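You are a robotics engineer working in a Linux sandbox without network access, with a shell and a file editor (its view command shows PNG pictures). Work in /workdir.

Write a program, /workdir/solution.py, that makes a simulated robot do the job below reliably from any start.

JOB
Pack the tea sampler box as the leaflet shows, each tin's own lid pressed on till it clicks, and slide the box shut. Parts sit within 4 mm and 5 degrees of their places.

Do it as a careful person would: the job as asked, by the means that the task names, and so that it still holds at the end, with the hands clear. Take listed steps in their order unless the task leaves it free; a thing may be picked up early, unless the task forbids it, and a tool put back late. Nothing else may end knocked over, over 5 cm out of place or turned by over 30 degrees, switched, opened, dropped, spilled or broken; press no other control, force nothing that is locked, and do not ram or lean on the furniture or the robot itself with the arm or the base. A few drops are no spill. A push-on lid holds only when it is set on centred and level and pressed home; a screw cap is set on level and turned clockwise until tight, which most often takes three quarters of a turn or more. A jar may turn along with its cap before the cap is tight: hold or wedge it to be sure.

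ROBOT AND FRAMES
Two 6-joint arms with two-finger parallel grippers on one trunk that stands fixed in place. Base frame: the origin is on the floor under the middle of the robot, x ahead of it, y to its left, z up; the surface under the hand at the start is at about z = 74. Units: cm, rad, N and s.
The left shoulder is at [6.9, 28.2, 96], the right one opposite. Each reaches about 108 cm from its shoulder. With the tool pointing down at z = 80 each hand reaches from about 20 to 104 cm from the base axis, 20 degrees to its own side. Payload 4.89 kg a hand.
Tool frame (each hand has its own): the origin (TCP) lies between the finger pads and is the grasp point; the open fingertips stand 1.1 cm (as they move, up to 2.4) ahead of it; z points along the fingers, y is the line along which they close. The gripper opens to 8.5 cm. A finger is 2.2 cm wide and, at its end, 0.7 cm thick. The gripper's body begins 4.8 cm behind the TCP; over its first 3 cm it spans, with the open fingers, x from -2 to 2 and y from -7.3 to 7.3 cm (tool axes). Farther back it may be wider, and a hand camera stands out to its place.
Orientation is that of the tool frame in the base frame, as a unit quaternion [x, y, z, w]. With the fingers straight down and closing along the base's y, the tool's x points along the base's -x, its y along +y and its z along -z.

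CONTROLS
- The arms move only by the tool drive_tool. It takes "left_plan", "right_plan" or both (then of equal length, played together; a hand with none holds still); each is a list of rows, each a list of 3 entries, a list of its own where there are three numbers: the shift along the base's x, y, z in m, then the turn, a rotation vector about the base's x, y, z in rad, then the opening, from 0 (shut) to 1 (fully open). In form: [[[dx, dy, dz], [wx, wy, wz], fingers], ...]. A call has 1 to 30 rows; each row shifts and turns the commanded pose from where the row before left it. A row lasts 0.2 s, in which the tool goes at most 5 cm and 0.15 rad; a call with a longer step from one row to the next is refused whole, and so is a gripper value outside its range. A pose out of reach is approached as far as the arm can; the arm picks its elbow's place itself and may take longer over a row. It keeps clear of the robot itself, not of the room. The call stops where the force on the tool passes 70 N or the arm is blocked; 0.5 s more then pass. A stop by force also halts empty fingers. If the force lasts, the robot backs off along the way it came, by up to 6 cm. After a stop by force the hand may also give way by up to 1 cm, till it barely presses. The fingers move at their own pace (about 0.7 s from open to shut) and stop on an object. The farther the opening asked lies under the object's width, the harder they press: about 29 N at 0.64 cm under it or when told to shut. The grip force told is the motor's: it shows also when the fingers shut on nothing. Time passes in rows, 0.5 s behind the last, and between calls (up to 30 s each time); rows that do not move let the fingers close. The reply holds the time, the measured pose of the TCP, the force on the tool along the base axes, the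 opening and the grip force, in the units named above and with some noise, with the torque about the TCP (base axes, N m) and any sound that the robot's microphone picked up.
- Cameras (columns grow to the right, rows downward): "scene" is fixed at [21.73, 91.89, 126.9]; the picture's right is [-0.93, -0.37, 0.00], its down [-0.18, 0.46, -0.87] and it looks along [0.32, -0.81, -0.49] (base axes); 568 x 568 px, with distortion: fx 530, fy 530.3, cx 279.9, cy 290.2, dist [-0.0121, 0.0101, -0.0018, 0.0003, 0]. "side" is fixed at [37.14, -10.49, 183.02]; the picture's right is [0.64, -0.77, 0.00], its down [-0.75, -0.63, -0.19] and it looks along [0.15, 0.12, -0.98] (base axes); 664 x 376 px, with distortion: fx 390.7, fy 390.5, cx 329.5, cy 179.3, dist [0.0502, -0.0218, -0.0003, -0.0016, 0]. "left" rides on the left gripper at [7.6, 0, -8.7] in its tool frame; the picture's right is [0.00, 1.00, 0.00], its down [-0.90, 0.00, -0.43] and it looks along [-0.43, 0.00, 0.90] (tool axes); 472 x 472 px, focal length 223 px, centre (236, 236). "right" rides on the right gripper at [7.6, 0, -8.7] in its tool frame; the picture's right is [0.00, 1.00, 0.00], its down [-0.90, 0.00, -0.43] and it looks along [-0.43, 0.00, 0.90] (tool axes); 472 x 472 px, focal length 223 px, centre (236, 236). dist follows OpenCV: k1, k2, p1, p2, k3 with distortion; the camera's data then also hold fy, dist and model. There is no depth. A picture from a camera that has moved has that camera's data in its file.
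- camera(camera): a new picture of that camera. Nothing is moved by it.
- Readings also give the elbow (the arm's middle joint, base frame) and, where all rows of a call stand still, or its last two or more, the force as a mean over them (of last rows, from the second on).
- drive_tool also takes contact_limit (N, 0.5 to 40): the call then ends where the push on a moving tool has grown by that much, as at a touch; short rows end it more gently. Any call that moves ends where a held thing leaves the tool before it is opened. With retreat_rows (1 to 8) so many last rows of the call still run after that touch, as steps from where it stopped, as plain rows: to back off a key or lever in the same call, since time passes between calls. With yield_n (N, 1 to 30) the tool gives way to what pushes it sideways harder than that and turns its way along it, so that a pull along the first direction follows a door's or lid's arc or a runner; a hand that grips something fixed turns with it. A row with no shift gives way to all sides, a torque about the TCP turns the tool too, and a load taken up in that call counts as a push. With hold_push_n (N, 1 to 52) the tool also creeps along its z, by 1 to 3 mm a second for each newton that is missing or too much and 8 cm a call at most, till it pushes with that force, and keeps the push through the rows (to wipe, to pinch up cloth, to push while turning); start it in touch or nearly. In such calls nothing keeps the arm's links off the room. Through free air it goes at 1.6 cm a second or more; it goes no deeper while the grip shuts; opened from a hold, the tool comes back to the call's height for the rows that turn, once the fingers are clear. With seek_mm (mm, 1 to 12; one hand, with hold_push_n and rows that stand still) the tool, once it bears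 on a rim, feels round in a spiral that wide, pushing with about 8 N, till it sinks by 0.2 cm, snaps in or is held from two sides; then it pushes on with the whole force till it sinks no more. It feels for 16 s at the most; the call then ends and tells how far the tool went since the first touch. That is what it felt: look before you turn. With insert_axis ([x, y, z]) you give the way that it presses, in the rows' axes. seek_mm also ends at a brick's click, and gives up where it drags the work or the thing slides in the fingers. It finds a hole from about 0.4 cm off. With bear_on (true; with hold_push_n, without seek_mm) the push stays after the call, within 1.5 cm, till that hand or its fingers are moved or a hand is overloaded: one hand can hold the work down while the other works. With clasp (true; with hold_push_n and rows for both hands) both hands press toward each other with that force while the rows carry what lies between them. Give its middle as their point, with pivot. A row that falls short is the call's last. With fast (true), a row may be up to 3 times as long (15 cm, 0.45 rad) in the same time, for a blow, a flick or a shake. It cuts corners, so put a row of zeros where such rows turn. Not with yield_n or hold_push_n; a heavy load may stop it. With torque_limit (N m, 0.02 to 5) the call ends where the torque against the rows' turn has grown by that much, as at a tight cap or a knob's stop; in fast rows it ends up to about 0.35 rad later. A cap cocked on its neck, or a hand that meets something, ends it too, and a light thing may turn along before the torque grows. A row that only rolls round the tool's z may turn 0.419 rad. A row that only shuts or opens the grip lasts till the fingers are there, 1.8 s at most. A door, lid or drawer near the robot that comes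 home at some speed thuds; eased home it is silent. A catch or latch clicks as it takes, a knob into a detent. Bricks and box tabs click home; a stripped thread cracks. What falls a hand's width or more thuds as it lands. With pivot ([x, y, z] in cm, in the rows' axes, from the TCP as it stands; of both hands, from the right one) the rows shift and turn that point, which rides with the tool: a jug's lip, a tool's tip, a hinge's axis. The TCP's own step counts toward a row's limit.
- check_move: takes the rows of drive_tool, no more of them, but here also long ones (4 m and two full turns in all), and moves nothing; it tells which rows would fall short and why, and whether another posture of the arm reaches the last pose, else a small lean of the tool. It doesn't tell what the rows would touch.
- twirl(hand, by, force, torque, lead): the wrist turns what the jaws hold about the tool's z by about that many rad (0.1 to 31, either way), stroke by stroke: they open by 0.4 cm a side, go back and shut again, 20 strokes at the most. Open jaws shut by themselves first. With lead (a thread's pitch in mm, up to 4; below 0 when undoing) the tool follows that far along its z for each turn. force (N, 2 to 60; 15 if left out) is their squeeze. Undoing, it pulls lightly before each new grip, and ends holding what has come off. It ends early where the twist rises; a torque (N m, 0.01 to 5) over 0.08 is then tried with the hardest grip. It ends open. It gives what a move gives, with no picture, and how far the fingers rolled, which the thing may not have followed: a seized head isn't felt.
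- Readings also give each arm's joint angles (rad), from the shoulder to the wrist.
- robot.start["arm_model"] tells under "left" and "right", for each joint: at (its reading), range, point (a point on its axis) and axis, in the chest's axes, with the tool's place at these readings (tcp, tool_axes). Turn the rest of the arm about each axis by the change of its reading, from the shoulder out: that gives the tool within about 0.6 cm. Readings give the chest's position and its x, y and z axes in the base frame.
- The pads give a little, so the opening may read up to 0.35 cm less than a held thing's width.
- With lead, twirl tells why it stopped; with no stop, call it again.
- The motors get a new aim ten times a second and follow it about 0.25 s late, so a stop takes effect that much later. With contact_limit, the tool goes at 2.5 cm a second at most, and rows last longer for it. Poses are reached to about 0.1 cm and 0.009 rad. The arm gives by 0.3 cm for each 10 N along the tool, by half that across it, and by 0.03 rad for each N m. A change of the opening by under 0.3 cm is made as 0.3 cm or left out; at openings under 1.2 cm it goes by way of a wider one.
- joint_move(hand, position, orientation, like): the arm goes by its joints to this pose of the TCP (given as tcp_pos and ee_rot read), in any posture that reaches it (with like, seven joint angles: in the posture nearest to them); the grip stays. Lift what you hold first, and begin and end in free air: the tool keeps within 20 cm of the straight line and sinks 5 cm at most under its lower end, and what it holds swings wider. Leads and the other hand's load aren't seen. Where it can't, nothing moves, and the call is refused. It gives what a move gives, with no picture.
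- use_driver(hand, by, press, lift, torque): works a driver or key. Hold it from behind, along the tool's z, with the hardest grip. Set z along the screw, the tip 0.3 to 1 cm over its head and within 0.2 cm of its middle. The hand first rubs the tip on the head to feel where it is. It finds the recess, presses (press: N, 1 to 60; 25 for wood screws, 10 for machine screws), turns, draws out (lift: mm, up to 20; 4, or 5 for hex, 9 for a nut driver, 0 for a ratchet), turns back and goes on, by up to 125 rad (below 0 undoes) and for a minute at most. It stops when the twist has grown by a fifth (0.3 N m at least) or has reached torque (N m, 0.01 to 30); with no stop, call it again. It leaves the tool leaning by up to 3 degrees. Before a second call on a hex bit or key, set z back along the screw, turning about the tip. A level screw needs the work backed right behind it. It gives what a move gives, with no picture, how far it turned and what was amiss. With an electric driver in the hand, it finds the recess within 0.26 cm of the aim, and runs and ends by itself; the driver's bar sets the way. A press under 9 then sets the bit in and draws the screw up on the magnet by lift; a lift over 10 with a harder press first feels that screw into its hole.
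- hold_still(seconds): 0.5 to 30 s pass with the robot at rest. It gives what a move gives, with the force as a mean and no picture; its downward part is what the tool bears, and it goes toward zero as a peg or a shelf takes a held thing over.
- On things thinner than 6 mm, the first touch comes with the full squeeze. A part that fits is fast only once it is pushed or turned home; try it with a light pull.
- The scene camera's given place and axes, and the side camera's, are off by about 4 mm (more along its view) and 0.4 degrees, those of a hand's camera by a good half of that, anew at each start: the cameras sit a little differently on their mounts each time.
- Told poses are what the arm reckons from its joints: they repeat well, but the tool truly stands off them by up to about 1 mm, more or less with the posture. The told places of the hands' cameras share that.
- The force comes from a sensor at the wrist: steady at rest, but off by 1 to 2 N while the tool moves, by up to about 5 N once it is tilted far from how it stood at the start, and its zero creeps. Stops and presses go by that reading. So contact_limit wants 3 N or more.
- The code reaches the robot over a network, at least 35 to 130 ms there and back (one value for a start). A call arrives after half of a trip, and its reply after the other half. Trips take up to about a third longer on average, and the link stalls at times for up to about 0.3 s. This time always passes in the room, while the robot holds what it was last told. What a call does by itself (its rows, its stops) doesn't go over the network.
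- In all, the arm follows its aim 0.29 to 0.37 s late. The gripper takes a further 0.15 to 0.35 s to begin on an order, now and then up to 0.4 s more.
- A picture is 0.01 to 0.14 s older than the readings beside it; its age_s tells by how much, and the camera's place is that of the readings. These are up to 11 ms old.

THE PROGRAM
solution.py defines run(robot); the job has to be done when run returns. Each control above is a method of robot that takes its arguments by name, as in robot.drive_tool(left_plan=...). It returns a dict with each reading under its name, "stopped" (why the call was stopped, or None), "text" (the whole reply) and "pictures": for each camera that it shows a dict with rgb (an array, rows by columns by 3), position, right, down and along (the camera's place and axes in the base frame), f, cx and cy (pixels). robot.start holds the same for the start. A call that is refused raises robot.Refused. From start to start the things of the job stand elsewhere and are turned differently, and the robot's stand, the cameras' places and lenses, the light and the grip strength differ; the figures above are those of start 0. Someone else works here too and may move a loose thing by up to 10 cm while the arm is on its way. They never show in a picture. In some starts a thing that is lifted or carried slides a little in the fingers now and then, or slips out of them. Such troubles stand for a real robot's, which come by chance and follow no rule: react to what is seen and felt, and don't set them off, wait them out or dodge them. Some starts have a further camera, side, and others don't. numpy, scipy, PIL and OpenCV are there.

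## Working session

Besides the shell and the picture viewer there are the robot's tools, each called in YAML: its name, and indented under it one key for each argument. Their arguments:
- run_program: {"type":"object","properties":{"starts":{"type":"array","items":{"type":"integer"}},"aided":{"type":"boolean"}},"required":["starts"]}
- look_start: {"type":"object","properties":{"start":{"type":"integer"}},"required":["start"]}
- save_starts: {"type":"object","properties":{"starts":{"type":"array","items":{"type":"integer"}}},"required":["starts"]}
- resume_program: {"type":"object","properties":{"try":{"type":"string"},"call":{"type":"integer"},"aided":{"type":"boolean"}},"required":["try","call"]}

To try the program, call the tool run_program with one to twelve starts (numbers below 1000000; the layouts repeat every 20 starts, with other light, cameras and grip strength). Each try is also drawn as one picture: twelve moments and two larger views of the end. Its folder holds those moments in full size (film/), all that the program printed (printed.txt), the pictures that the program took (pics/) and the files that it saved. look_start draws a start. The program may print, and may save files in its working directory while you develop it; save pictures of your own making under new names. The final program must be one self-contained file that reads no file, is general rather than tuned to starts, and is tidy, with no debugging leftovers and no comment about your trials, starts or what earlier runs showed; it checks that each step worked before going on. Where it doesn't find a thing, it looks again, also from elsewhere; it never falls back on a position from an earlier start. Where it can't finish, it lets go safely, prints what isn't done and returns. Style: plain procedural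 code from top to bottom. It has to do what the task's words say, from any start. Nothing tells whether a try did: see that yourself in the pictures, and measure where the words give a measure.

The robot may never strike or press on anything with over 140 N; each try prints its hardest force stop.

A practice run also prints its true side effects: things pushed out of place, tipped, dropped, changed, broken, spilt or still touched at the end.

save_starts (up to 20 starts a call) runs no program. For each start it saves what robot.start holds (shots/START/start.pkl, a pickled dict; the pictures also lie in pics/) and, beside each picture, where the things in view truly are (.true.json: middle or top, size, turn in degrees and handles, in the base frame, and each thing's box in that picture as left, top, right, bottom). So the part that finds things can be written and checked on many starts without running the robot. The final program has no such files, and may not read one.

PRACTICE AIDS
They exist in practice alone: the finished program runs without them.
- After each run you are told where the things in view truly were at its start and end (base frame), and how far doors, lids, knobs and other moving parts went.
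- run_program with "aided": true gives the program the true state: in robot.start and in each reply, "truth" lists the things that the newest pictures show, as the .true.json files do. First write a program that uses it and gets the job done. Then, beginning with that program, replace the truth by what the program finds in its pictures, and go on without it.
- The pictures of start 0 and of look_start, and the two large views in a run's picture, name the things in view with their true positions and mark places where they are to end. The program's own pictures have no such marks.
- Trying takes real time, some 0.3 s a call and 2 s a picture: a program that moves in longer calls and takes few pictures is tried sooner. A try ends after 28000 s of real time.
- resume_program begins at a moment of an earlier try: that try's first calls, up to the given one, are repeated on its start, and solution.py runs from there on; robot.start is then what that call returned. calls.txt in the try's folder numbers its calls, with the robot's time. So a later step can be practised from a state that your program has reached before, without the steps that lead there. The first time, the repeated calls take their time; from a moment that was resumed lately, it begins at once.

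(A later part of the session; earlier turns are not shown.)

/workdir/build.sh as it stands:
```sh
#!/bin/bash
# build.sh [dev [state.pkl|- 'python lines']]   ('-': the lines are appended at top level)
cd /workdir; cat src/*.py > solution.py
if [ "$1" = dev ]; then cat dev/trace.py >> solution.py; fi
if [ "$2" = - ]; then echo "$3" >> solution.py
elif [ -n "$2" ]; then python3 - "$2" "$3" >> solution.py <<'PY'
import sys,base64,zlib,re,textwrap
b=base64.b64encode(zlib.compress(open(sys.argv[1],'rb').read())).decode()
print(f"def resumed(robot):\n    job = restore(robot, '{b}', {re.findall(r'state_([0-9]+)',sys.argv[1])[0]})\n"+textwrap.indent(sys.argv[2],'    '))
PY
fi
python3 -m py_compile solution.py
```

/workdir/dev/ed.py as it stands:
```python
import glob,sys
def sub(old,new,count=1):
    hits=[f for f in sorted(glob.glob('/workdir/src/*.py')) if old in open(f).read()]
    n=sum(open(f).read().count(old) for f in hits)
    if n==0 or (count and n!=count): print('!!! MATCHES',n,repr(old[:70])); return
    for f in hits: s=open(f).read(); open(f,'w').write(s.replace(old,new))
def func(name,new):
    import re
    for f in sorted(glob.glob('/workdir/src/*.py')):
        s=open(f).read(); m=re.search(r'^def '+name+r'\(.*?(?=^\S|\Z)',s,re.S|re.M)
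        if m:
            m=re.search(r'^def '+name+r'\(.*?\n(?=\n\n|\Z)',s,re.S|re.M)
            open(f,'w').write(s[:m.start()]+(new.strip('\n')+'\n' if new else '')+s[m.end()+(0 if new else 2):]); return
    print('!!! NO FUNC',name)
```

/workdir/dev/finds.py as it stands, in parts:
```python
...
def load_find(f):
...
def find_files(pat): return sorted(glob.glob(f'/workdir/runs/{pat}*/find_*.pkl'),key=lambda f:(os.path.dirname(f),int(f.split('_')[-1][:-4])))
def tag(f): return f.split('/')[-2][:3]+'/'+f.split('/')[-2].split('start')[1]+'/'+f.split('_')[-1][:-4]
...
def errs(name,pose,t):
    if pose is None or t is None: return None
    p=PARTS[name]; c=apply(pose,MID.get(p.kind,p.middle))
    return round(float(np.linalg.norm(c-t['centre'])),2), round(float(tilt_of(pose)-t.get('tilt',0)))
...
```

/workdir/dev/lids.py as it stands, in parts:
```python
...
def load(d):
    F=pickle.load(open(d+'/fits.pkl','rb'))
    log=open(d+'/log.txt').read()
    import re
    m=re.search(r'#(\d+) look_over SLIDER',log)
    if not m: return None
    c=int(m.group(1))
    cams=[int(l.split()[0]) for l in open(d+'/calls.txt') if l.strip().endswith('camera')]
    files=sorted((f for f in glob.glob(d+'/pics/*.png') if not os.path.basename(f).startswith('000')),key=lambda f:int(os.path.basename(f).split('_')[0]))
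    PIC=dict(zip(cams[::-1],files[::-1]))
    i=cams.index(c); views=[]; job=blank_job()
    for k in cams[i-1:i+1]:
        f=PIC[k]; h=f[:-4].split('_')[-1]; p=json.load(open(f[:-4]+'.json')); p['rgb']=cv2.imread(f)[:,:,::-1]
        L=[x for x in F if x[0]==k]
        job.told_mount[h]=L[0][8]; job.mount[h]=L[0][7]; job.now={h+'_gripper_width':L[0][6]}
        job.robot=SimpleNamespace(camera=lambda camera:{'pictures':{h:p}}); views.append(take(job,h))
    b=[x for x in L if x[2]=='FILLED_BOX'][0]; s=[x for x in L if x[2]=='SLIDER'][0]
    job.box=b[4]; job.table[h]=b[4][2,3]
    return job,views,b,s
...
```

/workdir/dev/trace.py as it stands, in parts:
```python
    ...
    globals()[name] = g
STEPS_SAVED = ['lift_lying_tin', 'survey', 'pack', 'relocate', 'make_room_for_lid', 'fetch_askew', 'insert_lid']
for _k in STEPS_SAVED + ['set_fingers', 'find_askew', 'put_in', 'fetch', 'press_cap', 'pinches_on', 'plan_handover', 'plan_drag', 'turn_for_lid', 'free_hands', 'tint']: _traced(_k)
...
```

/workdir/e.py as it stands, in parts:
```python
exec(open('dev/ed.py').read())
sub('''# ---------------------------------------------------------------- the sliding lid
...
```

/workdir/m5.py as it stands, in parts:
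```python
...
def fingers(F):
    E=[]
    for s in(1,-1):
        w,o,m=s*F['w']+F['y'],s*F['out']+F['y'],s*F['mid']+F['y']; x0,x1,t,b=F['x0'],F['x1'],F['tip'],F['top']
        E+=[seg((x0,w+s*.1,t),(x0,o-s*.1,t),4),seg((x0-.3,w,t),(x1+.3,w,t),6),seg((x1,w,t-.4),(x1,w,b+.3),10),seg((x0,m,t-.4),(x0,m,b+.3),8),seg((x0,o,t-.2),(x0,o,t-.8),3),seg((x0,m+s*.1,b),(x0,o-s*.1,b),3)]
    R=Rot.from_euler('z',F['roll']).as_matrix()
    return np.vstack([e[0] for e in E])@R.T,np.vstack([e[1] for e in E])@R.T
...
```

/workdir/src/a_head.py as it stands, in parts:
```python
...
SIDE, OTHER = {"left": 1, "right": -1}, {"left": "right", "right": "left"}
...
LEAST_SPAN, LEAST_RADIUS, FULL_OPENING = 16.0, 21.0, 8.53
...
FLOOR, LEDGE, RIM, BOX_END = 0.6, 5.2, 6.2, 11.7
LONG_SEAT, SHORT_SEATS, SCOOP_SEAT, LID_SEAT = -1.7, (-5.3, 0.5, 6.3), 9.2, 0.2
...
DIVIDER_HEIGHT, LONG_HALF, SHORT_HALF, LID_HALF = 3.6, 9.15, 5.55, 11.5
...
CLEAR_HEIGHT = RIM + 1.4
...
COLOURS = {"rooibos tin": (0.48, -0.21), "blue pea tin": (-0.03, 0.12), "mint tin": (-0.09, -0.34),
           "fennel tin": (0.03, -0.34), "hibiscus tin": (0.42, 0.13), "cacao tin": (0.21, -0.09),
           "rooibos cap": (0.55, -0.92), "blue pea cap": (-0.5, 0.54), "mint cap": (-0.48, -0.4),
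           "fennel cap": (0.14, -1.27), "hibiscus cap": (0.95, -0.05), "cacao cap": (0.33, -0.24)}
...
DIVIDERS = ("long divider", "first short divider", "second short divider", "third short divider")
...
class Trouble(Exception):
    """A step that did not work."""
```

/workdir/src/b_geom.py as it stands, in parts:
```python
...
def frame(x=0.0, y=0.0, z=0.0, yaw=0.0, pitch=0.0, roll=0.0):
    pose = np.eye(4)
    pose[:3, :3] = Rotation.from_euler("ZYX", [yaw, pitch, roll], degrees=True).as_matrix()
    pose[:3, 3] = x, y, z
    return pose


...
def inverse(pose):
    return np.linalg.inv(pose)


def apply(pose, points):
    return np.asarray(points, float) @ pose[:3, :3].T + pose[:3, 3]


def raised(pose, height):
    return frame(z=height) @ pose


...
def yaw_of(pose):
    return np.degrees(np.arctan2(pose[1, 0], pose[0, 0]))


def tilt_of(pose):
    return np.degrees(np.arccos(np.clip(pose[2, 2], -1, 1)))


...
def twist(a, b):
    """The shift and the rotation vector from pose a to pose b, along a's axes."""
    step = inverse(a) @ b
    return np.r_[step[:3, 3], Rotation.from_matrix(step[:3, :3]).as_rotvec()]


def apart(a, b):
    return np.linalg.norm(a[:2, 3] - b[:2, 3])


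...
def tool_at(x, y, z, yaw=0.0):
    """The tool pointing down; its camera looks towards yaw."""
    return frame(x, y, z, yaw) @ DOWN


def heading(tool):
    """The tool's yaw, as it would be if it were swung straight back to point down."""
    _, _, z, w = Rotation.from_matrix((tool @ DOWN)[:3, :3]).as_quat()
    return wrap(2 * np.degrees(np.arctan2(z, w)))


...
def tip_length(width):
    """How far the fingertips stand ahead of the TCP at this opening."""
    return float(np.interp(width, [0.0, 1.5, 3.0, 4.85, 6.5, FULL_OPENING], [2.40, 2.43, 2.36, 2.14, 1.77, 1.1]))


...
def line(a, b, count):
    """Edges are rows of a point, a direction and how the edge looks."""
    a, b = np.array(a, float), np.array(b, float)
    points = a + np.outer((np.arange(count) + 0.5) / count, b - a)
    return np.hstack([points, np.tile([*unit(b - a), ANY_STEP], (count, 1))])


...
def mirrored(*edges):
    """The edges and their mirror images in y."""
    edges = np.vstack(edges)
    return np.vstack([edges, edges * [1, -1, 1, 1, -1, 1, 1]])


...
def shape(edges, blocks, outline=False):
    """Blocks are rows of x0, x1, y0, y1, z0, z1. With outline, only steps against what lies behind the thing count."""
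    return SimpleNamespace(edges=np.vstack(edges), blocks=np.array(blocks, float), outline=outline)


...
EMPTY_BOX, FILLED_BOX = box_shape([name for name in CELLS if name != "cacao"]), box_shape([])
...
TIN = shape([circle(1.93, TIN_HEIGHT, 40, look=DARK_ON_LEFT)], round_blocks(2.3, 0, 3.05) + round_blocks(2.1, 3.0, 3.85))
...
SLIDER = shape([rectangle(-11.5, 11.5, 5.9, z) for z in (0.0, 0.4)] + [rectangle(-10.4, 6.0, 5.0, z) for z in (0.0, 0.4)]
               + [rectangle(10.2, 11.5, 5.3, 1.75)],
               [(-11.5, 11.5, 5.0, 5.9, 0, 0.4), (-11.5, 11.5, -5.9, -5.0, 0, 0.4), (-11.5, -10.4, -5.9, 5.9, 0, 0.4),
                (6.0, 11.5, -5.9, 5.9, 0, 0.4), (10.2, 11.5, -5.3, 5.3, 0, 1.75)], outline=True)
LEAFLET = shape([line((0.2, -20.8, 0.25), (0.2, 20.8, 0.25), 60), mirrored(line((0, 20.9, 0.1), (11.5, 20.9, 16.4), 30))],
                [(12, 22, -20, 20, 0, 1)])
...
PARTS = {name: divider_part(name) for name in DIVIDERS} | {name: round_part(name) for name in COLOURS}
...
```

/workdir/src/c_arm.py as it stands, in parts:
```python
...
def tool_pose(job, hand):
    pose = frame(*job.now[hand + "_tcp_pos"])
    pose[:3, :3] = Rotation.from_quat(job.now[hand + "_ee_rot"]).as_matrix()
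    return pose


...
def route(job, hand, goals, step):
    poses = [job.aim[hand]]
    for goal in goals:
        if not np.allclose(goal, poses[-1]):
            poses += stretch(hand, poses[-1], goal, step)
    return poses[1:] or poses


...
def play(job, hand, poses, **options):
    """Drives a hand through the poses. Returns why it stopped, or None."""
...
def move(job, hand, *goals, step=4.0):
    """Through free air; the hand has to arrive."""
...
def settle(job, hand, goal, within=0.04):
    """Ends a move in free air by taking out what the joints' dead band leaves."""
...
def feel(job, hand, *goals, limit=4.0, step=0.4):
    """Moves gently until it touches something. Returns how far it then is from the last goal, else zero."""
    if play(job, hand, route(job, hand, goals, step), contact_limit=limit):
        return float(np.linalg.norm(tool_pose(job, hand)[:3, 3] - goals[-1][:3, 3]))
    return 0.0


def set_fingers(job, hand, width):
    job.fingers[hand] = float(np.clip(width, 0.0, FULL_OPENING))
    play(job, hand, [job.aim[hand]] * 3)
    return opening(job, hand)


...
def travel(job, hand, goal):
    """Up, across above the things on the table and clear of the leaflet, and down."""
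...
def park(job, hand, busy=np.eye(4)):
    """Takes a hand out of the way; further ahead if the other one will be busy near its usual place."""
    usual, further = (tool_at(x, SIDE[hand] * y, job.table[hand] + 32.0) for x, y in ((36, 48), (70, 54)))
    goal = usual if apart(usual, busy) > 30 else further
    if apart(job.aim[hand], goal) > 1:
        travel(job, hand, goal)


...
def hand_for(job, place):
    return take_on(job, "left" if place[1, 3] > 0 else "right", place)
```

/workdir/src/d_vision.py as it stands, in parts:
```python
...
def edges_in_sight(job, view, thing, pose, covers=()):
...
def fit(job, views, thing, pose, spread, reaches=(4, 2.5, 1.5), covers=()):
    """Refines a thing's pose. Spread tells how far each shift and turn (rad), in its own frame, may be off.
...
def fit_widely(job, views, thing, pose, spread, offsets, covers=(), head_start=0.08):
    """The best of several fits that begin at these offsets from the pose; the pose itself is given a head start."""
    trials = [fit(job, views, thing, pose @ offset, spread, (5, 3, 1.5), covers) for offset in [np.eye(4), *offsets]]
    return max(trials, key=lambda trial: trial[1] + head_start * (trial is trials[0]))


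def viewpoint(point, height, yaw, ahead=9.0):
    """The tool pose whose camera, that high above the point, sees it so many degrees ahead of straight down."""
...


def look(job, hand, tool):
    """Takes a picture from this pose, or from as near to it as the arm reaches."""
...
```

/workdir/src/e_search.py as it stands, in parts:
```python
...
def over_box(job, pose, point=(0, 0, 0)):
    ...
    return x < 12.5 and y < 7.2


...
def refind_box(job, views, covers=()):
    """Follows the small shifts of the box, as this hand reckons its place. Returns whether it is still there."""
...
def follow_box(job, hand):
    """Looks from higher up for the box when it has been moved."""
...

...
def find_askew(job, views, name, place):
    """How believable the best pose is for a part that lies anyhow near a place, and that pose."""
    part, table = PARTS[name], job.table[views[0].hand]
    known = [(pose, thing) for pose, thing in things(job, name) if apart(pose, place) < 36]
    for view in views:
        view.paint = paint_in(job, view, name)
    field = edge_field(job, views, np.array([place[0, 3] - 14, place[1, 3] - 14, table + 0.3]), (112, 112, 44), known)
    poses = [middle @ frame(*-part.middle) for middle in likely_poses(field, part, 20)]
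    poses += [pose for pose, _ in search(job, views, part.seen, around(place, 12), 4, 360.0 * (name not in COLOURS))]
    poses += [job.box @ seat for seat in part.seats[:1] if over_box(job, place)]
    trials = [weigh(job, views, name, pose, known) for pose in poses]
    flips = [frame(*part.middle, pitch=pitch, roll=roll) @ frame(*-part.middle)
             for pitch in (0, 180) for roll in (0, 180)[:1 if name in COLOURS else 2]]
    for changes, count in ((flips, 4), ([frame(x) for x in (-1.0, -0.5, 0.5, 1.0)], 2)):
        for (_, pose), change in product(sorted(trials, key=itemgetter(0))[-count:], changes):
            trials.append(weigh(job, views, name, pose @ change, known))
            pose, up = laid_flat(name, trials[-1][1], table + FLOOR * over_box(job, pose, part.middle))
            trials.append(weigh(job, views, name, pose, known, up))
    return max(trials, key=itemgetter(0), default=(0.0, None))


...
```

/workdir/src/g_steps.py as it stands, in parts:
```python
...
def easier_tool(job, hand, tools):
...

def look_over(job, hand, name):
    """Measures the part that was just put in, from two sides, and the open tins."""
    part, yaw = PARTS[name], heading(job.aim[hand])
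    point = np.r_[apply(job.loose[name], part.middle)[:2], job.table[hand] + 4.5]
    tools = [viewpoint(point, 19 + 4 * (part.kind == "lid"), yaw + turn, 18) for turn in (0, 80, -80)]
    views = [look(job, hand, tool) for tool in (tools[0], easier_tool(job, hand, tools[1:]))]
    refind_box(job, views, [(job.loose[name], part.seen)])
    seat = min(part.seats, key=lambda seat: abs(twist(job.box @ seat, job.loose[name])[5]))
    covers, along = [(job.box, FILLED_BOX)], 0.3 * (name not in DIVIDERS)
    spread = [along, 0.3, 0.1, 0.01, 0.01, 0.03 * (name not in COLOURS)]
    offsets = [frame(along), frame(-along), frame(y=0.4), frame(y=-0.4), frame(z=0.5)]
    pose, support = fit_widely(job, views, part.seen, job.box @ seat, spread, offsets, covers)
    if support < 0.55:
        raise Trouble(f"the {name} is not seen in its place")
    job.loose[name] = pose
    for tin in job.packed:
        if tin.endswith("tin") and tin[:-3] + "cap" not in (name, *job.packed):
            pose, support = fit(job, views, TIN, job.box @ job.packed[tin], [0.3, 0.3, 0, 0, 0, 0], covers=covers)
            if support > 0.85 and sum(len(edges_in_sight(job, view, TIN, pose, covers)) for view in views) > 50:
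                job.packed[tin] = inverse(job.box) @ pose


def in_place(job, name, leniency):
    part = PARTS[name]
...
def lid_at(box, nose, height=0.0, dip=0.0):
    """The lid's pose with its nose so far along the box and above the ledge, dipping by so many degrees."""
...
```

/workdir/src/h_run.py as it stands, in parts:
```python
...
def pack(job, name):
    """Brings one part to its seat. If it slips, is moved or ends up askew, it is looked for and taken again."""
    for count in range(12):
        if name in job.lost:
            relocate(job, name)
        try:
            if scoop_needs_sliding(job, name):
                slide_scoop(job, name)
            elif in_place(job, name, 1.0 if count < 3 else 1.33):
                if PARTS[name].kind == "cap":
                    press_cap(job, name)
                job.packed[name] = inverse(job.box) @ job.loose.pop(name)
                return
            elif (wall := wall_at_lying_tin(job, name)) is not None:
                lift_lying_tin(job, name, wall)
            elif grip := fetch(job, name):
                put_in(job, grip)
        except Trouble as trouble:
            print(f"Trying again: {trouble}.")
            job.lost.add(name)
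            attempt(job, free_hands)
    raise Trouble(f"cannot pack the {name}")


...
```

```bash
cd /workdir; python3 - <<'E'
exec(open('dev/ed.py').read())
sub('''LEAFLET = shape(''','''SHUT_SLIDER = shape([line((x, -4.8, z), (x, 4.8, z), 20) for x, z in ((-10.4, 0.4), (6.0, 0.4), (10.15, 1.7), (11.45, 1.7))]
                    + [mirrored(line((-10, 5, 0.4), (5.5, 5, 0.4), 6))], SLIDER.blocks)
LEAFLET = shape(''')
func('look_over','''
def look_over(job, hand, name):
    """Measures the part that was just put in, from two sides, and the open tins."""
    part, yaw, is_lid = PARTS[name], heading(job.aim[hand]), name == "sliding lid"
    point = np.r_[apply(job.loose[name], part.middle)[:2], job.table[hand] + 4.5]
    tools = [viewpoint(point, 23 if is_lid else 19, yaw + turn, 18) for turn in (0, 80, -80)]
    views = [look(job, hand, tool) for tool in (tools[0], easier_tool(job, hand, tools[1:]))]
    refind_box(job, views, [(job.loose[name], part.seen)])
    seat = min(part.seats, key=lambda seat: abs(twist(job.box @ seat, job.loose[name])[5]))
    covers, along = [(job.box, FILLED_BOX)], 0.3 * (name not in DIVIDERS)
    spread = [along, 0.3, 0.1, 0.01, 0.01, 0.03 * (name not in COLOURS)]
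    offsets = [frame(along), frame(-along), frame(y=0.4), frame(y=-0.4), frame(z=0.5)]
    offsets += [frame(x) for x in np.arange(0.8, 4, 0.5) if is_lid]
    pose, support = fit_widely(job, views, SHUT_SLIDER if is_lid else part.seen, job.box @ seat, spread, offsets, covers)
    if support < 0.55 + 0.1 * is_lid:
        raise Trouble(f"the {name} is not seen in its place")
    job.loose[name] = pose
    for tin in job.packed:
        if tin.endswith("tin") and tin[:-3] + "cap" not in (name, *job.packed):
            pose, support = fit(job, views, TIN, job.box @ job.packed[tin], [0.3, 0.3, 0, 0, 0, 0], covers=covers)
            if support > 0.85 and sum(len(edges_in_sight(job, view, TIN, pose, covers)) for view in views) > 50:
                job.packed[tin] = inverse(job.box) @ pose
''')
func('insert_lid','''
def along_box(job, distance, pose):
    return frame(*(distance * job.box[:3, 0])) @ pose


def back_box(job, helper):
    """Sets the fingers against the box's closed end."""
    job.fingers[helper] = 3.0
    stop = easier_tool(job, helper, [job.box @ tool_at(-BOX_END - 1.15, 0, 5.0, yaw) for yaw in (0, 180)])
    travel(job, helper, raised(along_box(job, -1.2, stop), 2.0))
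    feel(job, helper, along_box(job, -1.2, stop), stop, limit=3.0)


def leave_box(job, helper):
    move(job, helper, along_box(job, -1.2, job.aim[helper]), step=1.0)
    park(job, helper)


def push_home(job, hand, name, home):
    """Pushes the lid till it stops. Home is the tool's pose with the lid shut."""
    short = feel(job, hand, along_box(job, -0.9, home), limit=10.0) - 0.9
    job.loose[name] = job.box @ frame(LID_SEAT + short, 0, LEDGE)
    job.box = job.box @ frame(min(short, 0.0))
    play(job, hand, [along_box(job, 0.6, job.aim[hand])])


def insert_lid(job, grip):
    """One hand slides the lid in, nose first; the other watches how it lies and then backs the box."""
    hand, helper = grip.hand, OTHER[grip.hand]

    def tool(*place):
        return lid_at(job.box, *place) @ inverse(grip.pose)

    travel(job, hand, tool(BOX_END + 1.0, CLEAR_HEIGHT - LEDGE))
    job.fingers[helper], mouth = FULL_OPENING, apply(job.box, (BOX_END, 0, RIM))
    sides = [viewpoint(mouth, 19, yaw_of(job.box) + turn, 25) for turn in (65, -65)]
    views = [look(job, helper, pose) for pose in (easier_tool(job, helper, sides), viewpoint(mouth, 19, yaw_of(job.box), 25))]
    held = tool_pose(job, hand) @ grip.pose
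    droops = [frame(11, pitch=pitch, roll=roll) @ frame(-11) for pitch in (0, -2, -4) for roll in (0, -5, 5)]
    lid, support = fit_widely(job, views, SLIDER, held, [0.15, 0.3, 0.3, 0.03, 0.03, 0.01], droops)
    if support < 0.55:
        raise Trouble("the sliding lid is not held as it should be")
    if not refind_box(job, views, [(lid, SLIDER)]):
        follow_box(job, helper)
        park(job, helper)
        return False
    grip.pose = inverse(tool_pose(job, hand)) @ lid

    back_box(job, helper)
    settle(job, hand, tool(BOX_END + 0.6, 0.5, 1.0))
    entered = not (feel(job, hand, tool(11.25, 0.5, 1.0), tool(11.25, -0.1, 1.0), tool(9.5, -0.1, 1.0), limit=8.0, step=0.25)
                   or feel(job, hand, tool(7.0, 0.05), tool(-3.0, 0.05), limit=10.0, step=0.5))
    if entered:
        job.grips[hand] = None
        slack = (set_fingers(job, hand, grip.width + 1.2) - grip.width) / 2
        push_home(job, hand, grip.name, tool(LID_SEAT - LID_HALF - slack, 0.05))
    else:
        level = tool_pose(job, hand)[2, 3] - tool(0.0)[2, 3]
        play(job, hand, route(job, hand, [tool(BOX_END + 1.0, level)], 0.5))
    leave_box(job, helper)
    return entered


def lid_in_grooves(job, name):
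    """Whether the lid is so far in that lifting it would lift the box."""
    pose = inverse(job.box) @ job.loose[name]
    x, y, z = apply(pose, (-LID_HALF, 0, 0))
    lined_up = abs(y) < 0.7 and abs(z - LEDGE) < 0.7 and tilt_of(pose) < 8 and abs(yaw_of(pose)) < 5
    return name == "sliding lid" and lined_up and abs(x) < BOX_END + 0.5


def push_lid(job, name):
    """Pushes it the rest of its way with the shut fingers."""
    hand, (x, _, z) = hand_for(job, job.box @ frame(30.0)), apply(inverse(job.box) @ job.loose[name], (LID_HALF, 0, 0))
    home = easier_tool(job, hand, [job.box @ tool_at(BOX_END + 1.3, 0, LEDGE + 0.5 + tip_length(0), yaw) for yaw in (90, -90)])
    start = along_box(job, x - BOX_END + 1.5, raised(home, min(z - LEDGE, 0.0)))
    job.fingers[hand] = 0.0
    travel(job, hand, raised(start, 5.0))
    back_box(job, OTHER[hand])
    feel(job, hand, start, along_box(job, 1.4, home), limit=10.0)
    push_home(job, hand, name, home)
    leave_box(job, OTHER[hand])
    look_over(job, hand, name)
''')
sub('''            elif (wall := wall_at_lying_tin''','''            elif lid_in_grooves(job, name):
                push_lid(job, name)
            elif (wall := wall_at_lying_tin''')
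sub('''    poses += [job.box @ seat for seat in part.seats[:1] if over_box(job, place)]
''','''    poses += [job.box @ seat for seat in part.seats[:1] if over_box(job, place)]
    poses += [job.box @ frame(x, 0, LEDGE) for x in np.arange(0.7, 22, 0.5) if part.kind == "lid" and apart(place, job.box) < 25]
''')
E
grep -n "pack \[" runs/061_start210/log.txt | tail -1; ls runs/061_start210/*.pkl | tr '\n' ' '; cat dev/finds.py | head -40
```

```text
266:#535 t=811 pack ['sliding lid']
runs/061_start210/find_1019.pkl runs/061_start210/find_190.pkl runs/061_start210/find_690.pkl runs/061_start210/find_717.pkl runs/061_start210/find_742.pkl runs/061_start210/find_767.pkl runs/061_start210/find_891.pkl runs/061_start210/find_918.pkl runs/061_start210/find_943.pkl runs/061_start210/fits.pkl runs/061_start210/state_0.pkl runs/061_start210/state_1025.pkl runs/061_start210/state_1053.pkl runs/061_start210/state_108.pkl runs/061_start210/state_138.pkl runs/061_start210/state_140.pkl runs/061_start210/state_222.pkl runs/061_start210/state_245.pkl runs/061_start210/state_264.pkl runs/061_start210/state_284.pkl runs/061_start210/state_304.pkl runs/061_start210/state_324.pkl runs/061_start210/state_345.pkl runs/061_start210/state_375.pkl runs/061_start210/state_402.pkl runs/061_start210/state_429.pkl runs/061_start210/state_458.pkl runs/061_start210/state_485.pkl runs/061_start210/state_511.pkl runs/061_start210/state_52.pkl runs/061_start210/state_535.pkl runs/061_start210/state_543.pkl runs/061_start210/state_575.pkl runs/061_start210/state_589.pkl runs/061_start210/state_603.pkl runs/061_start210/state_617.pkl runs/061_start210/state_637.pkl runs/061_start210/state_773.pkl runs/061_start210/state_78.pkl runs/061_start210/state_787.pkl runs/061_start210/state_803.pkl runs/061_start210/state_817.pkl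 runs/061_start210/state_840.pkl runs/061_start210/state_949.pkl runs/061_start210/state_967.pkl exec(open('/workdir/dev/off.py').read())
import time
def load_find(f):
    st,views,name,place=pickle.load(open(f,'rb')); job=SimpleNamespace(**st)
    for v in views: v.rgb=v.rgb.astype(np.float32)
    key='short divider' if 'short' in name else name.replace(' cap',' lid').replace('scoop','caddy scoop')
    c=[t for v in views for t in (getattr(v,'truth',None) or []) if t['name']==key]
    others=[apply(p,PARTS[n].middle)[:2] for n,p in job.loose.items() if p is not None and n!=name and 'short' in n] if 'short' in name else []
    c=[t for t in c if all(np.hypot(*(np.array(t['centre'][:2])-o))>1.0 for o in others)] or c
    t=min(c,key=lambda t:np.hypot(*(np.array(t['centre'][:2])-place[:2,3]))) if c else None
    return job,views,name,place,t
def find_files(pat): return sorted(glob.glob(f'/workdir/runs/{pat}*/find_*.pkl'),key=lambda f:(os.path.dirname(f),int(f.split('_')[-1][:-4])))
def tag(f): return f.split('/')[-2][:3]+'/'+f.split('/')[-2].split('start')[1]+'/'+f.split('_')[-1][:-4]
MID={'tin':(0,0,1.95),'lid':(0,0,.9)}
def errs(name,pose,t):
    if pose is None or t is None: return None
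    p=PARTS[name]; c=apply(pose,MID.get(p.kind,p.middle))
    return round(float(np.linalg.norm(c-t['centre'])),2), round(float(tilt_of(pose)-t.get('tilt',0)))
def tile(job,v,name,pose,point,text,half=None,size=260):
    half=half or {'long':110,'short':75,'lid':135,'scoop':65}.get(PARTS[name].kind,48)
    x,y=pixels(v,apply(inverse(eye(job,v)),point)).astype(int); x=int(np.clip(x,half,472-half)); y=int(np.clip(y,half,472-half))
    im=draw(job,v,[] if pose is None else [(PARTS[name].whole,pose)],size/2/half,(x-half,y-half,x+half,y+half))
    cv2.putText(im,text,(2,12),0,.42,(0,0,255),1); return im
```

```bash
cd /workdir; cat > /tmp/l5.py <<'E'
exec(open('/workdir/dev/finds.py').read())
for f in find_files('061_start210')[1:][int(sys.argv[1])::2]:
    job,views,name,place,t=load_find(f); t0=time.time()
    s,p=find_askew(job,views,name,place); job.loose[name]=p
    print(tag(f),round(s,2),errs(name,p,t),'box',apply(inverse(job.box)@p,(-LID_HALF,0,0)).round(2),round(tilt_of(p)),lid_in_grooves(job,name),round(apart(place,job.box)),round(time.time()-t0))
E
export OMP_NUM_THREADS=1; python3 /tmp/l5.py 0 > /tmp/o0 & python3 /tmp/l5.py 1 > /tmp/o1; wait; cat /tmp/o0 /tmp/o1
```

```text
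061/210/690 0.39 (0.27, 1) box [-1.14 -0.08  5.76] 2 True 11 35
061/210/742 0.35 (0.17, -1) box [-1.11 -0.1   5.31] 0 True 5 31
061/210/891 0.41 (0.24, 1) box [-1.86  0.07  5.59] 1 True 10 35
061/210/943 0.32 (0.15, 0) box [-1.8   0.07  5.2 ] 0 True 2 30
061/210/717 0.36 (0.12, -1) box [-1.12 -0.07  5.26] 0 True 14 34
061/210/767 0.33 (0.1, -1) box [-1.14 -0.11  5.28] 0 True 25 23
061/210/918 0.36 (0.07, 0) box [-1.82  0.09  5.12] 0 True 18 33
061/210/1019 0.48 (0.12, -1) box [8.69 0.12 5.28] 2 True 21 34
```

```bash
cd /workdir; ./build.sh dev runs/061_start210/state_535.pkl 'DEV.most=DEV.calls+300
real=push_home
def once(job,hand,name,home):
    globals()["push_home"]=real; job.loose[name]=job.box@frame(8.5,0,LEDGE)
globals()["push_home"]=once
pack(job,"sliding lid"); print(list(job.packed)[-1])'
```

```text
(no output)
```

resume_program:
  try: "061_start210"
  call: 535
  aided: true

```text
start 210: the program ran to its end; ended at 1063 s after 125 calls; force stops 0; side effects: none; picture: runs/062_start210/film.png
truly, at the start (base frame, cm): sampler box middle [61.7, 3.1, 77.1], turned 88.0 degrees; long divider middle [60.6, -21.4, 76.4], turned -106.0 degrees; short divider middle [49.1, -18.0, 76.4], turned -106.0 degrees; short divider middle [52.9, -19.1, 76.4], turned -106.0 degrees; short divider middle [56.8, -20.2, 76.4], turned -106.0 degrees; rooibos tin middle [64.1, 41.8, 75.9], turned 73.0 degrees; mint tin middle [75.2, 27.0, 75.9], turned 165.0 degrees; hibiscus tin middle [76.4, 35.0, 75.9], turned -151.0 degrees; blue pea tin middle [76.0, 8.1, 75.9], turned -87.0 degrees; fennel tin middle [59.6, 51.8, 75.9], turned 138.0 degrees; cacao tin middle [72.3, 43.2, 75.9], turned -110.0 degrees; caddy scoop middle [44.4,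 -33.4, 74.9], turned -52.0 degrees; sliding lid middle [45.4, 4.0, 74.9], turned -90.0 degrees; rooibos lid middle [58.5, 21.7, 74.6], turned 53.0 degrees; mint lid middle [46.2, 22.6, 74.6], turned 93.0 degrees; hibiscus lid middle [52.5, 30.5, 74.6], turned 166.0 degrees
truly, at the end (base frame, cm): sampler box middle [61.9, 2.7, 77.1], turned 87.0 degrees; long divider middle [61.9, 1.0, 76.4], turned 87.0 degrees; short divider middle [62.3, 9.0, 76.4], turned 177.0 degrees; short divider middle [61.9, 3.2, 76.4], turned 178.0 degrees; short divider middle [61.7, -2.6, 76.4], turned 177.0 degrees; rooibos tin middle [58.7, -5.5, 76.5], turned 113.0 degrees; mint tin middle [59.1, 0.5, 76.5], turned 164.0 degrees; hibiscus tin middle [59.2, 6.3, 76.5], turned -155.0 degrees; blue pea tin middle [64.6, -5.8, 76.5], turned -132.0 degrees; fennel tin middle [64.8, 0.2, 76.5], turned 133.0 degrees; cacao tin middle [65.1, 6.0, 76.5], turned -114.0 degrees; caddy scoop middle [62.4, 12.1, 75.5], turned 87.0 degrees; sliding lid middle [61.9, 2.9, 80.1], turned 87.0 degrees; rooibos lid middle [58.7, -5.5, 78.2], turned -177.0 degrees; mint lid middle [59.1, 0.5, 78.2], turned 91.0 degrees; hibiscus lid middle [59.2, 6.3, 78.2], turned 163.0 degrees
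Trying again: the sliding lid is not seen in its place.
sliding lid
calls 660 clock 1062.8
off: blutin 0.28
```

```bash
cd /workdir; cut -c1-200 runs/062_start210/log.txt
```

```text
#535 t=812 pack ['sliding lid']
  #538 TRUE long divider (-0.10 0.04 z2.4 t0 y0); short divider6.3 (-0.09 -0.08 z2.4 t0 y90); short divider0.5 (-0.00 0.02 z2.4 t0 y90); short divider-5.3 (-0.00 0.01 z2.4 t0 y90); rooibos tin (-0.21 
  #538 spot SLIDER 0.88 [ 0.05 -0.13  0.    0.    0.    0.1 ]
  #539 l lim 6.0 box[-10.65  15.98   4.83] F[0.5 0.8 0.3] w2.89  
  #544 l lim 5.0 box[-10.71  16.06   2.81] F[0.2 0.9 0.3] w2.89  
  #545 l fingers 0.55 -> 1.41 grip 22.8
#545 t=831 insert_lid []
  #552 insert_lid SLIDER 0.97 [ 0.27 -0.19  0.07 -0.56 -0.22  0.05]
  #552 refind_box FILLED_BOX 0.99 [ 0.01  0.    0.    0.    0.   -0.05]
  #554 r lim 3.0 box[-12.86  -0.01   5.04] F[-0.7 -1.   0.3] w3.0  
  #558 l lim 8.0 box[31.55  0.15  8.17] F[0.2 0.5 0. ] w1.41  
  #559 l lim 10.0 box[19.05  0.12  7.99] F[ 0.   2.  -0.5] w1.41  
  #567 TRUE sliding lid (8.11 -0.11 z6.1 t0 y0)
  #570 refind_box FILLED_BOX 0.81 [-0.12  0.12  0.    0.    0.   -0.02]
  #570 look_over SHUT_SLIDER 0.62 [ 0.39 -0.02 -0.04  0.02  0.63 -0.08]
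  #570 TROUBLE in put_in: the sliding lid is not seen in its place
#570 t=879 relocate ['sliding lid']
#570 t=879 survey []
  box [62.    3.03 74.01] 88.1 lost {'sliding lid'}
  #620 refind_box FILLED_BOX 0.87 [-0.04  0.14  0.    0.    0.   -0.38]
  #620 found 35s 0.35 base[62.23 11.34 79.58] box[ 8.36 -0.04  5.57] tilt 1 yaw 87
  #645 refind_box FILLED_BOX 0.88 [0.02 0.   0.   0.   0.   0.01]
  #645 found 35s 0.32 base[62.22 11.35 79.58] box[ 8.35 -0.03  5.57] tilt 1 yaw 87
  #648 r lim 3.0 box[-12.84  -0.09   5.04] F[-1.  -0.4 -0.1] w2.96  
  #649 l lim 10.0 box[15.96 -0.07  8.11] F[ 0.6  1.1 -0.2] w0.0  
  #650 l lim 10.0 box[14.39 -0.02  8.07] F[ 0.7  0.8 -0.2] w0.0  
  #651 l lim 10.0 box[12.52 -0.06  8.11] F[-0.1  0.4 -0.4] w0.0 row 6 (left hand): TOUCH 
  #657 TRUE long divider (0.00 -0.09 z2.4 t0 y0); rooibos tin (-0.16 -0.13 z2.5 t0); blue pea tin (-0.15 -0.24 z2.5 t0); fennel tin (0.06 -0.13 z2.5 t0); cacao tin (0.06 -0.12 z2.5 t0); sliding lid (-
  #660 refind_box FILLED_BOX 0.97 [ 0.14 -0.06  0.    0.    0.   -0.34]
  #660 look_over SHUT_SLIDER 0.94 [-0.04  0.06  0.01 -0.17  0.1   0.02]
```

```bash
cd /workdir; python3 - <<'E'
exec(open('dev/ed.py').read())
sub("if support < 0.55 + 0.1 * is_lid:","if support < (0.72 if is_lid else 0.55):")
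E
for s in 210 211; do grep -B2 -A9 "TROUBLE in fetch" runs/061_start$s/log.txt | cut -c1-170; echo; done; for s in 206 207 208 215 216; do echo == $s; grep -B5 -A7 "fingers missed" runs/061_start$s/log.txt | grep -v "survey\|relocate\|refind" | cut -c1-170; done
```

```text
#138 t=199 pack ['third short divider']
  #140 spot SHORT 0.54 [-0.32 -0.39  0.    0.    0.   -0.31]
  #140 TROUBLE in fetch: the third short divider is not where it was
#140 t=202 relocate ['third short divider']
#140 t=202 survey []
  box [61.92  3.07 74.01] 88.1 lost {'third short divider'}
  #190 refind_box FILLED_BOX 0.96 [ 0.07 -0.    0.    0.    0.   -0.26]
  #190 found 11s 0.66 base[ 50.01 -18.1   76.44] box[-21.68  11.1    2.38] tilt 0 yaw -107
  #192 spot SHORT 0.98 [-0.    0.04  0.    0.    0.    0.03]
  #193 r lim 6.0 box[-23.35  11.49   7.01] F[-0.1  0.1  0. ] w1.94  
  #198 r lim 5.0 box[-23.36  11.51   5.1 ] F[ 0.4  0.4 -0.2] w1.94  
  #199 r fingers -0.40 -> 0.42 grip 27.9

#133 t=195 pack ['third short divider']
  #135 spot SHORT 0.56 [ 0.26 -0.71  0.    0.    0.    0.61]
  #135 TROUBLE in fetch: the third short divider is not where it was
#135 t=200 relocate ['third short divider']
#135 t=200 survey []
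  box [61.91 -6.62 73.96] -87.5 lost {'third short divider'}
  #185 refind_box FILLED_BOX 0.17 [-0.23 -0.29  0.    0.    0.   -0.99]
  #185 found 12s 0.57 base[ 44.39 -41.19  76.36] box[ 33.77 -19.02   2.4 ] tilt 8 yaw -64
  #187 r lim 6.0 box[ 32.02 -18.89   7.12] F[-0.4 -0.3 -0.4] w1.92  
  #191 r lim 5.0 box[ 32.14 -19.19   5.14] F[-0.2 -0.2 -0.4] w1.92  
  #192 r fingers -0.40 -> 0.4 grip 25.5
  #193 r lim 10.0 box[ 32.09 -19.     6.7 ] F[-0.1 -0.3 -1.6] w0.4  

== 206
  #404 look_over TIN 1.00 [ 0.01 -0.01 -0.02 -0.09  0.01  0.  ]
#404 t=633 pack ['fennel tin']
  #406 spot TIN 1.00 [-0.25  0.05  0.    0.    0.    0.  ]
  #407 l lim 6.0 box[-33.49   5.81   7.3 ] F[-0.3  0.5 -0.4] w5.84  
  #409 l lim 5.0 box[-33.46   5.81   5.27] F[-0.4  0.5  0. ] w5.84  
  #412 TROUBLE in fetch: the fingers missed the fennel tin
  box [77.21  4.67 74.16] -91.5 lost set()
  #462 found 12s 0.68 base[76.22 34.8  75.69] box[-30.01  -1.7    1.53] tilt 0 yaw 22
  #464 spot TIN 1.00 [-0.02  0.01  0.    0.    0.   -0.  ]
  #465 l lim 6.0 box[-29.87  -1.8    7.15] F[-0.3 -0.3 -0.3] w5.84  
== 207
  pinches 16 0s best 1.18 w4.85
  pinches 14 0s best 1.11 w4.85
#360 t=588 fetch_askew ['mint cap']
  #362 l lim 6.0 box[-41.96 -17.58   4.23] F[ 1.  -1.   0.4] w6.37  
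  #364 l lim 5.0 box[-42.09 -18.26   2.31] F[ 0.8 -0.8  0. ] w6.37  
  #367 TROUBLE in fetch_askew: the fingers missed the mint cap
  box [56.89  0.25 74.01] -77.7 lost set()
  #417 found 10s 0.65 base[31.35 46.88 74.7 ] box[-51.   -14.98   0.69] tilt 0 yaw -101
  pinches 20 0s best 1.17 w4.85
  pinches 4 0s best -0.26 w4.85
== 208
  #380 found 13s 0.64 base[49.93 41.18 75.63] box[45.71 27.6   1.59] tilt 0 yaw 2
  #382 spot TIN 0.97 [ 0.03  0.01  0.    0.    0.   -0.  ]
  #383 l lim 6.0 box[45.76 27.68  7.34] F[ 0.  -0.2  0.2] w5.88  
  #386 l lim 5.0 box[45.77 27.67  5.31] F[-0.3  0.1  0.3] w5.88  
  #389 TROUBLE in fetch: the fingers missed the cacao tin
  box [ 61.76 -10.89  74.03] 71.7 lost set()
  #441 found 16s 0.64 base[58.13 40.43 75.65] box[47.58 19.56  1.62] tilt 0 yaw 8
  #443 spot TIN 1.00 [ 0.03 -0.02  0.    0.    0.    0.  ]
  #444 l lim 6.0 box[47.59 19.59  7.41] F[ 0.  -0.1  0. ] w5.85  
== 215
  #446 l lim 35.0 box[ 3.46 -2.75  7.1 ] F[-4.8  3.5 32.4] w0.0  snap
#447 t=689 pack ['scoop']
  #450 spot SCOOP 0.89 [-0.29 -0.41  0.    0.    0.   -0.27]
  #451 r lim 6.0 box[23.81  2.95  5.39] F[0.3 0.3 0.4] w0.79  
  #453 r lim 5.0 box[23.81  2.98  3.37] F[-0.1  0.4  0.6] w0.79  
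  #456 TROUBLE in fetch: the fingers missed the scoop
  box [ 64.84 -11.9   74.04] -85.3 lost set()
  #506 found 20s 0.52 base[ 63.82 -31.37  74.98] box[19.34 -2.62  0.91] tilt 0 yaw -76
  #508 spot SCOOP 0.85 [-0.03  0.04  0.    0.    0.   -0.13]
  #509 r lim 6.0 box[22.02 -3.38  5.24] F[-0.3  0.6  0.2] w0.79  
== 216
  #162 look_over SHORT 0.90 [-0.    0.04  0.07  0.07 -0.56 -0.11]
#162 t=245 pack ['rooibos tin']
  #165 spot TIN 1.00 [-0.31 -0.1   0.    0.    0.    0.  ]
  #166 l lim 6.0 box[-30.85   2.04   7.2 ] F[-0.1  0.6  0.2] w5.85  
  #170 l lim 5.0 box[-30.86   2.06   5.09] F[-0.3  0.7  0.4] w5.85  
  #173 TROUBLE in fetch: the fingers missed the rooibos tin
  box [60.01  3.76 74.  ] -90.1 lost set()
  #223 found 15s 0.63 base[70.15 33.25 75.56] box[-29.55  10.08   1.55] tilt 0 yaw 106
  #227 spot TIN 1.00 [-0.02  0.05  0.    0.    0.    0.  ]
  #228 l lim 6.0 box[-29.28   9.37   7.26] F[-0.7 -0.2  0.4] w5.85  
```

```bash
cd /workdir; ./build.sh dev
```

```text
(no output)
```

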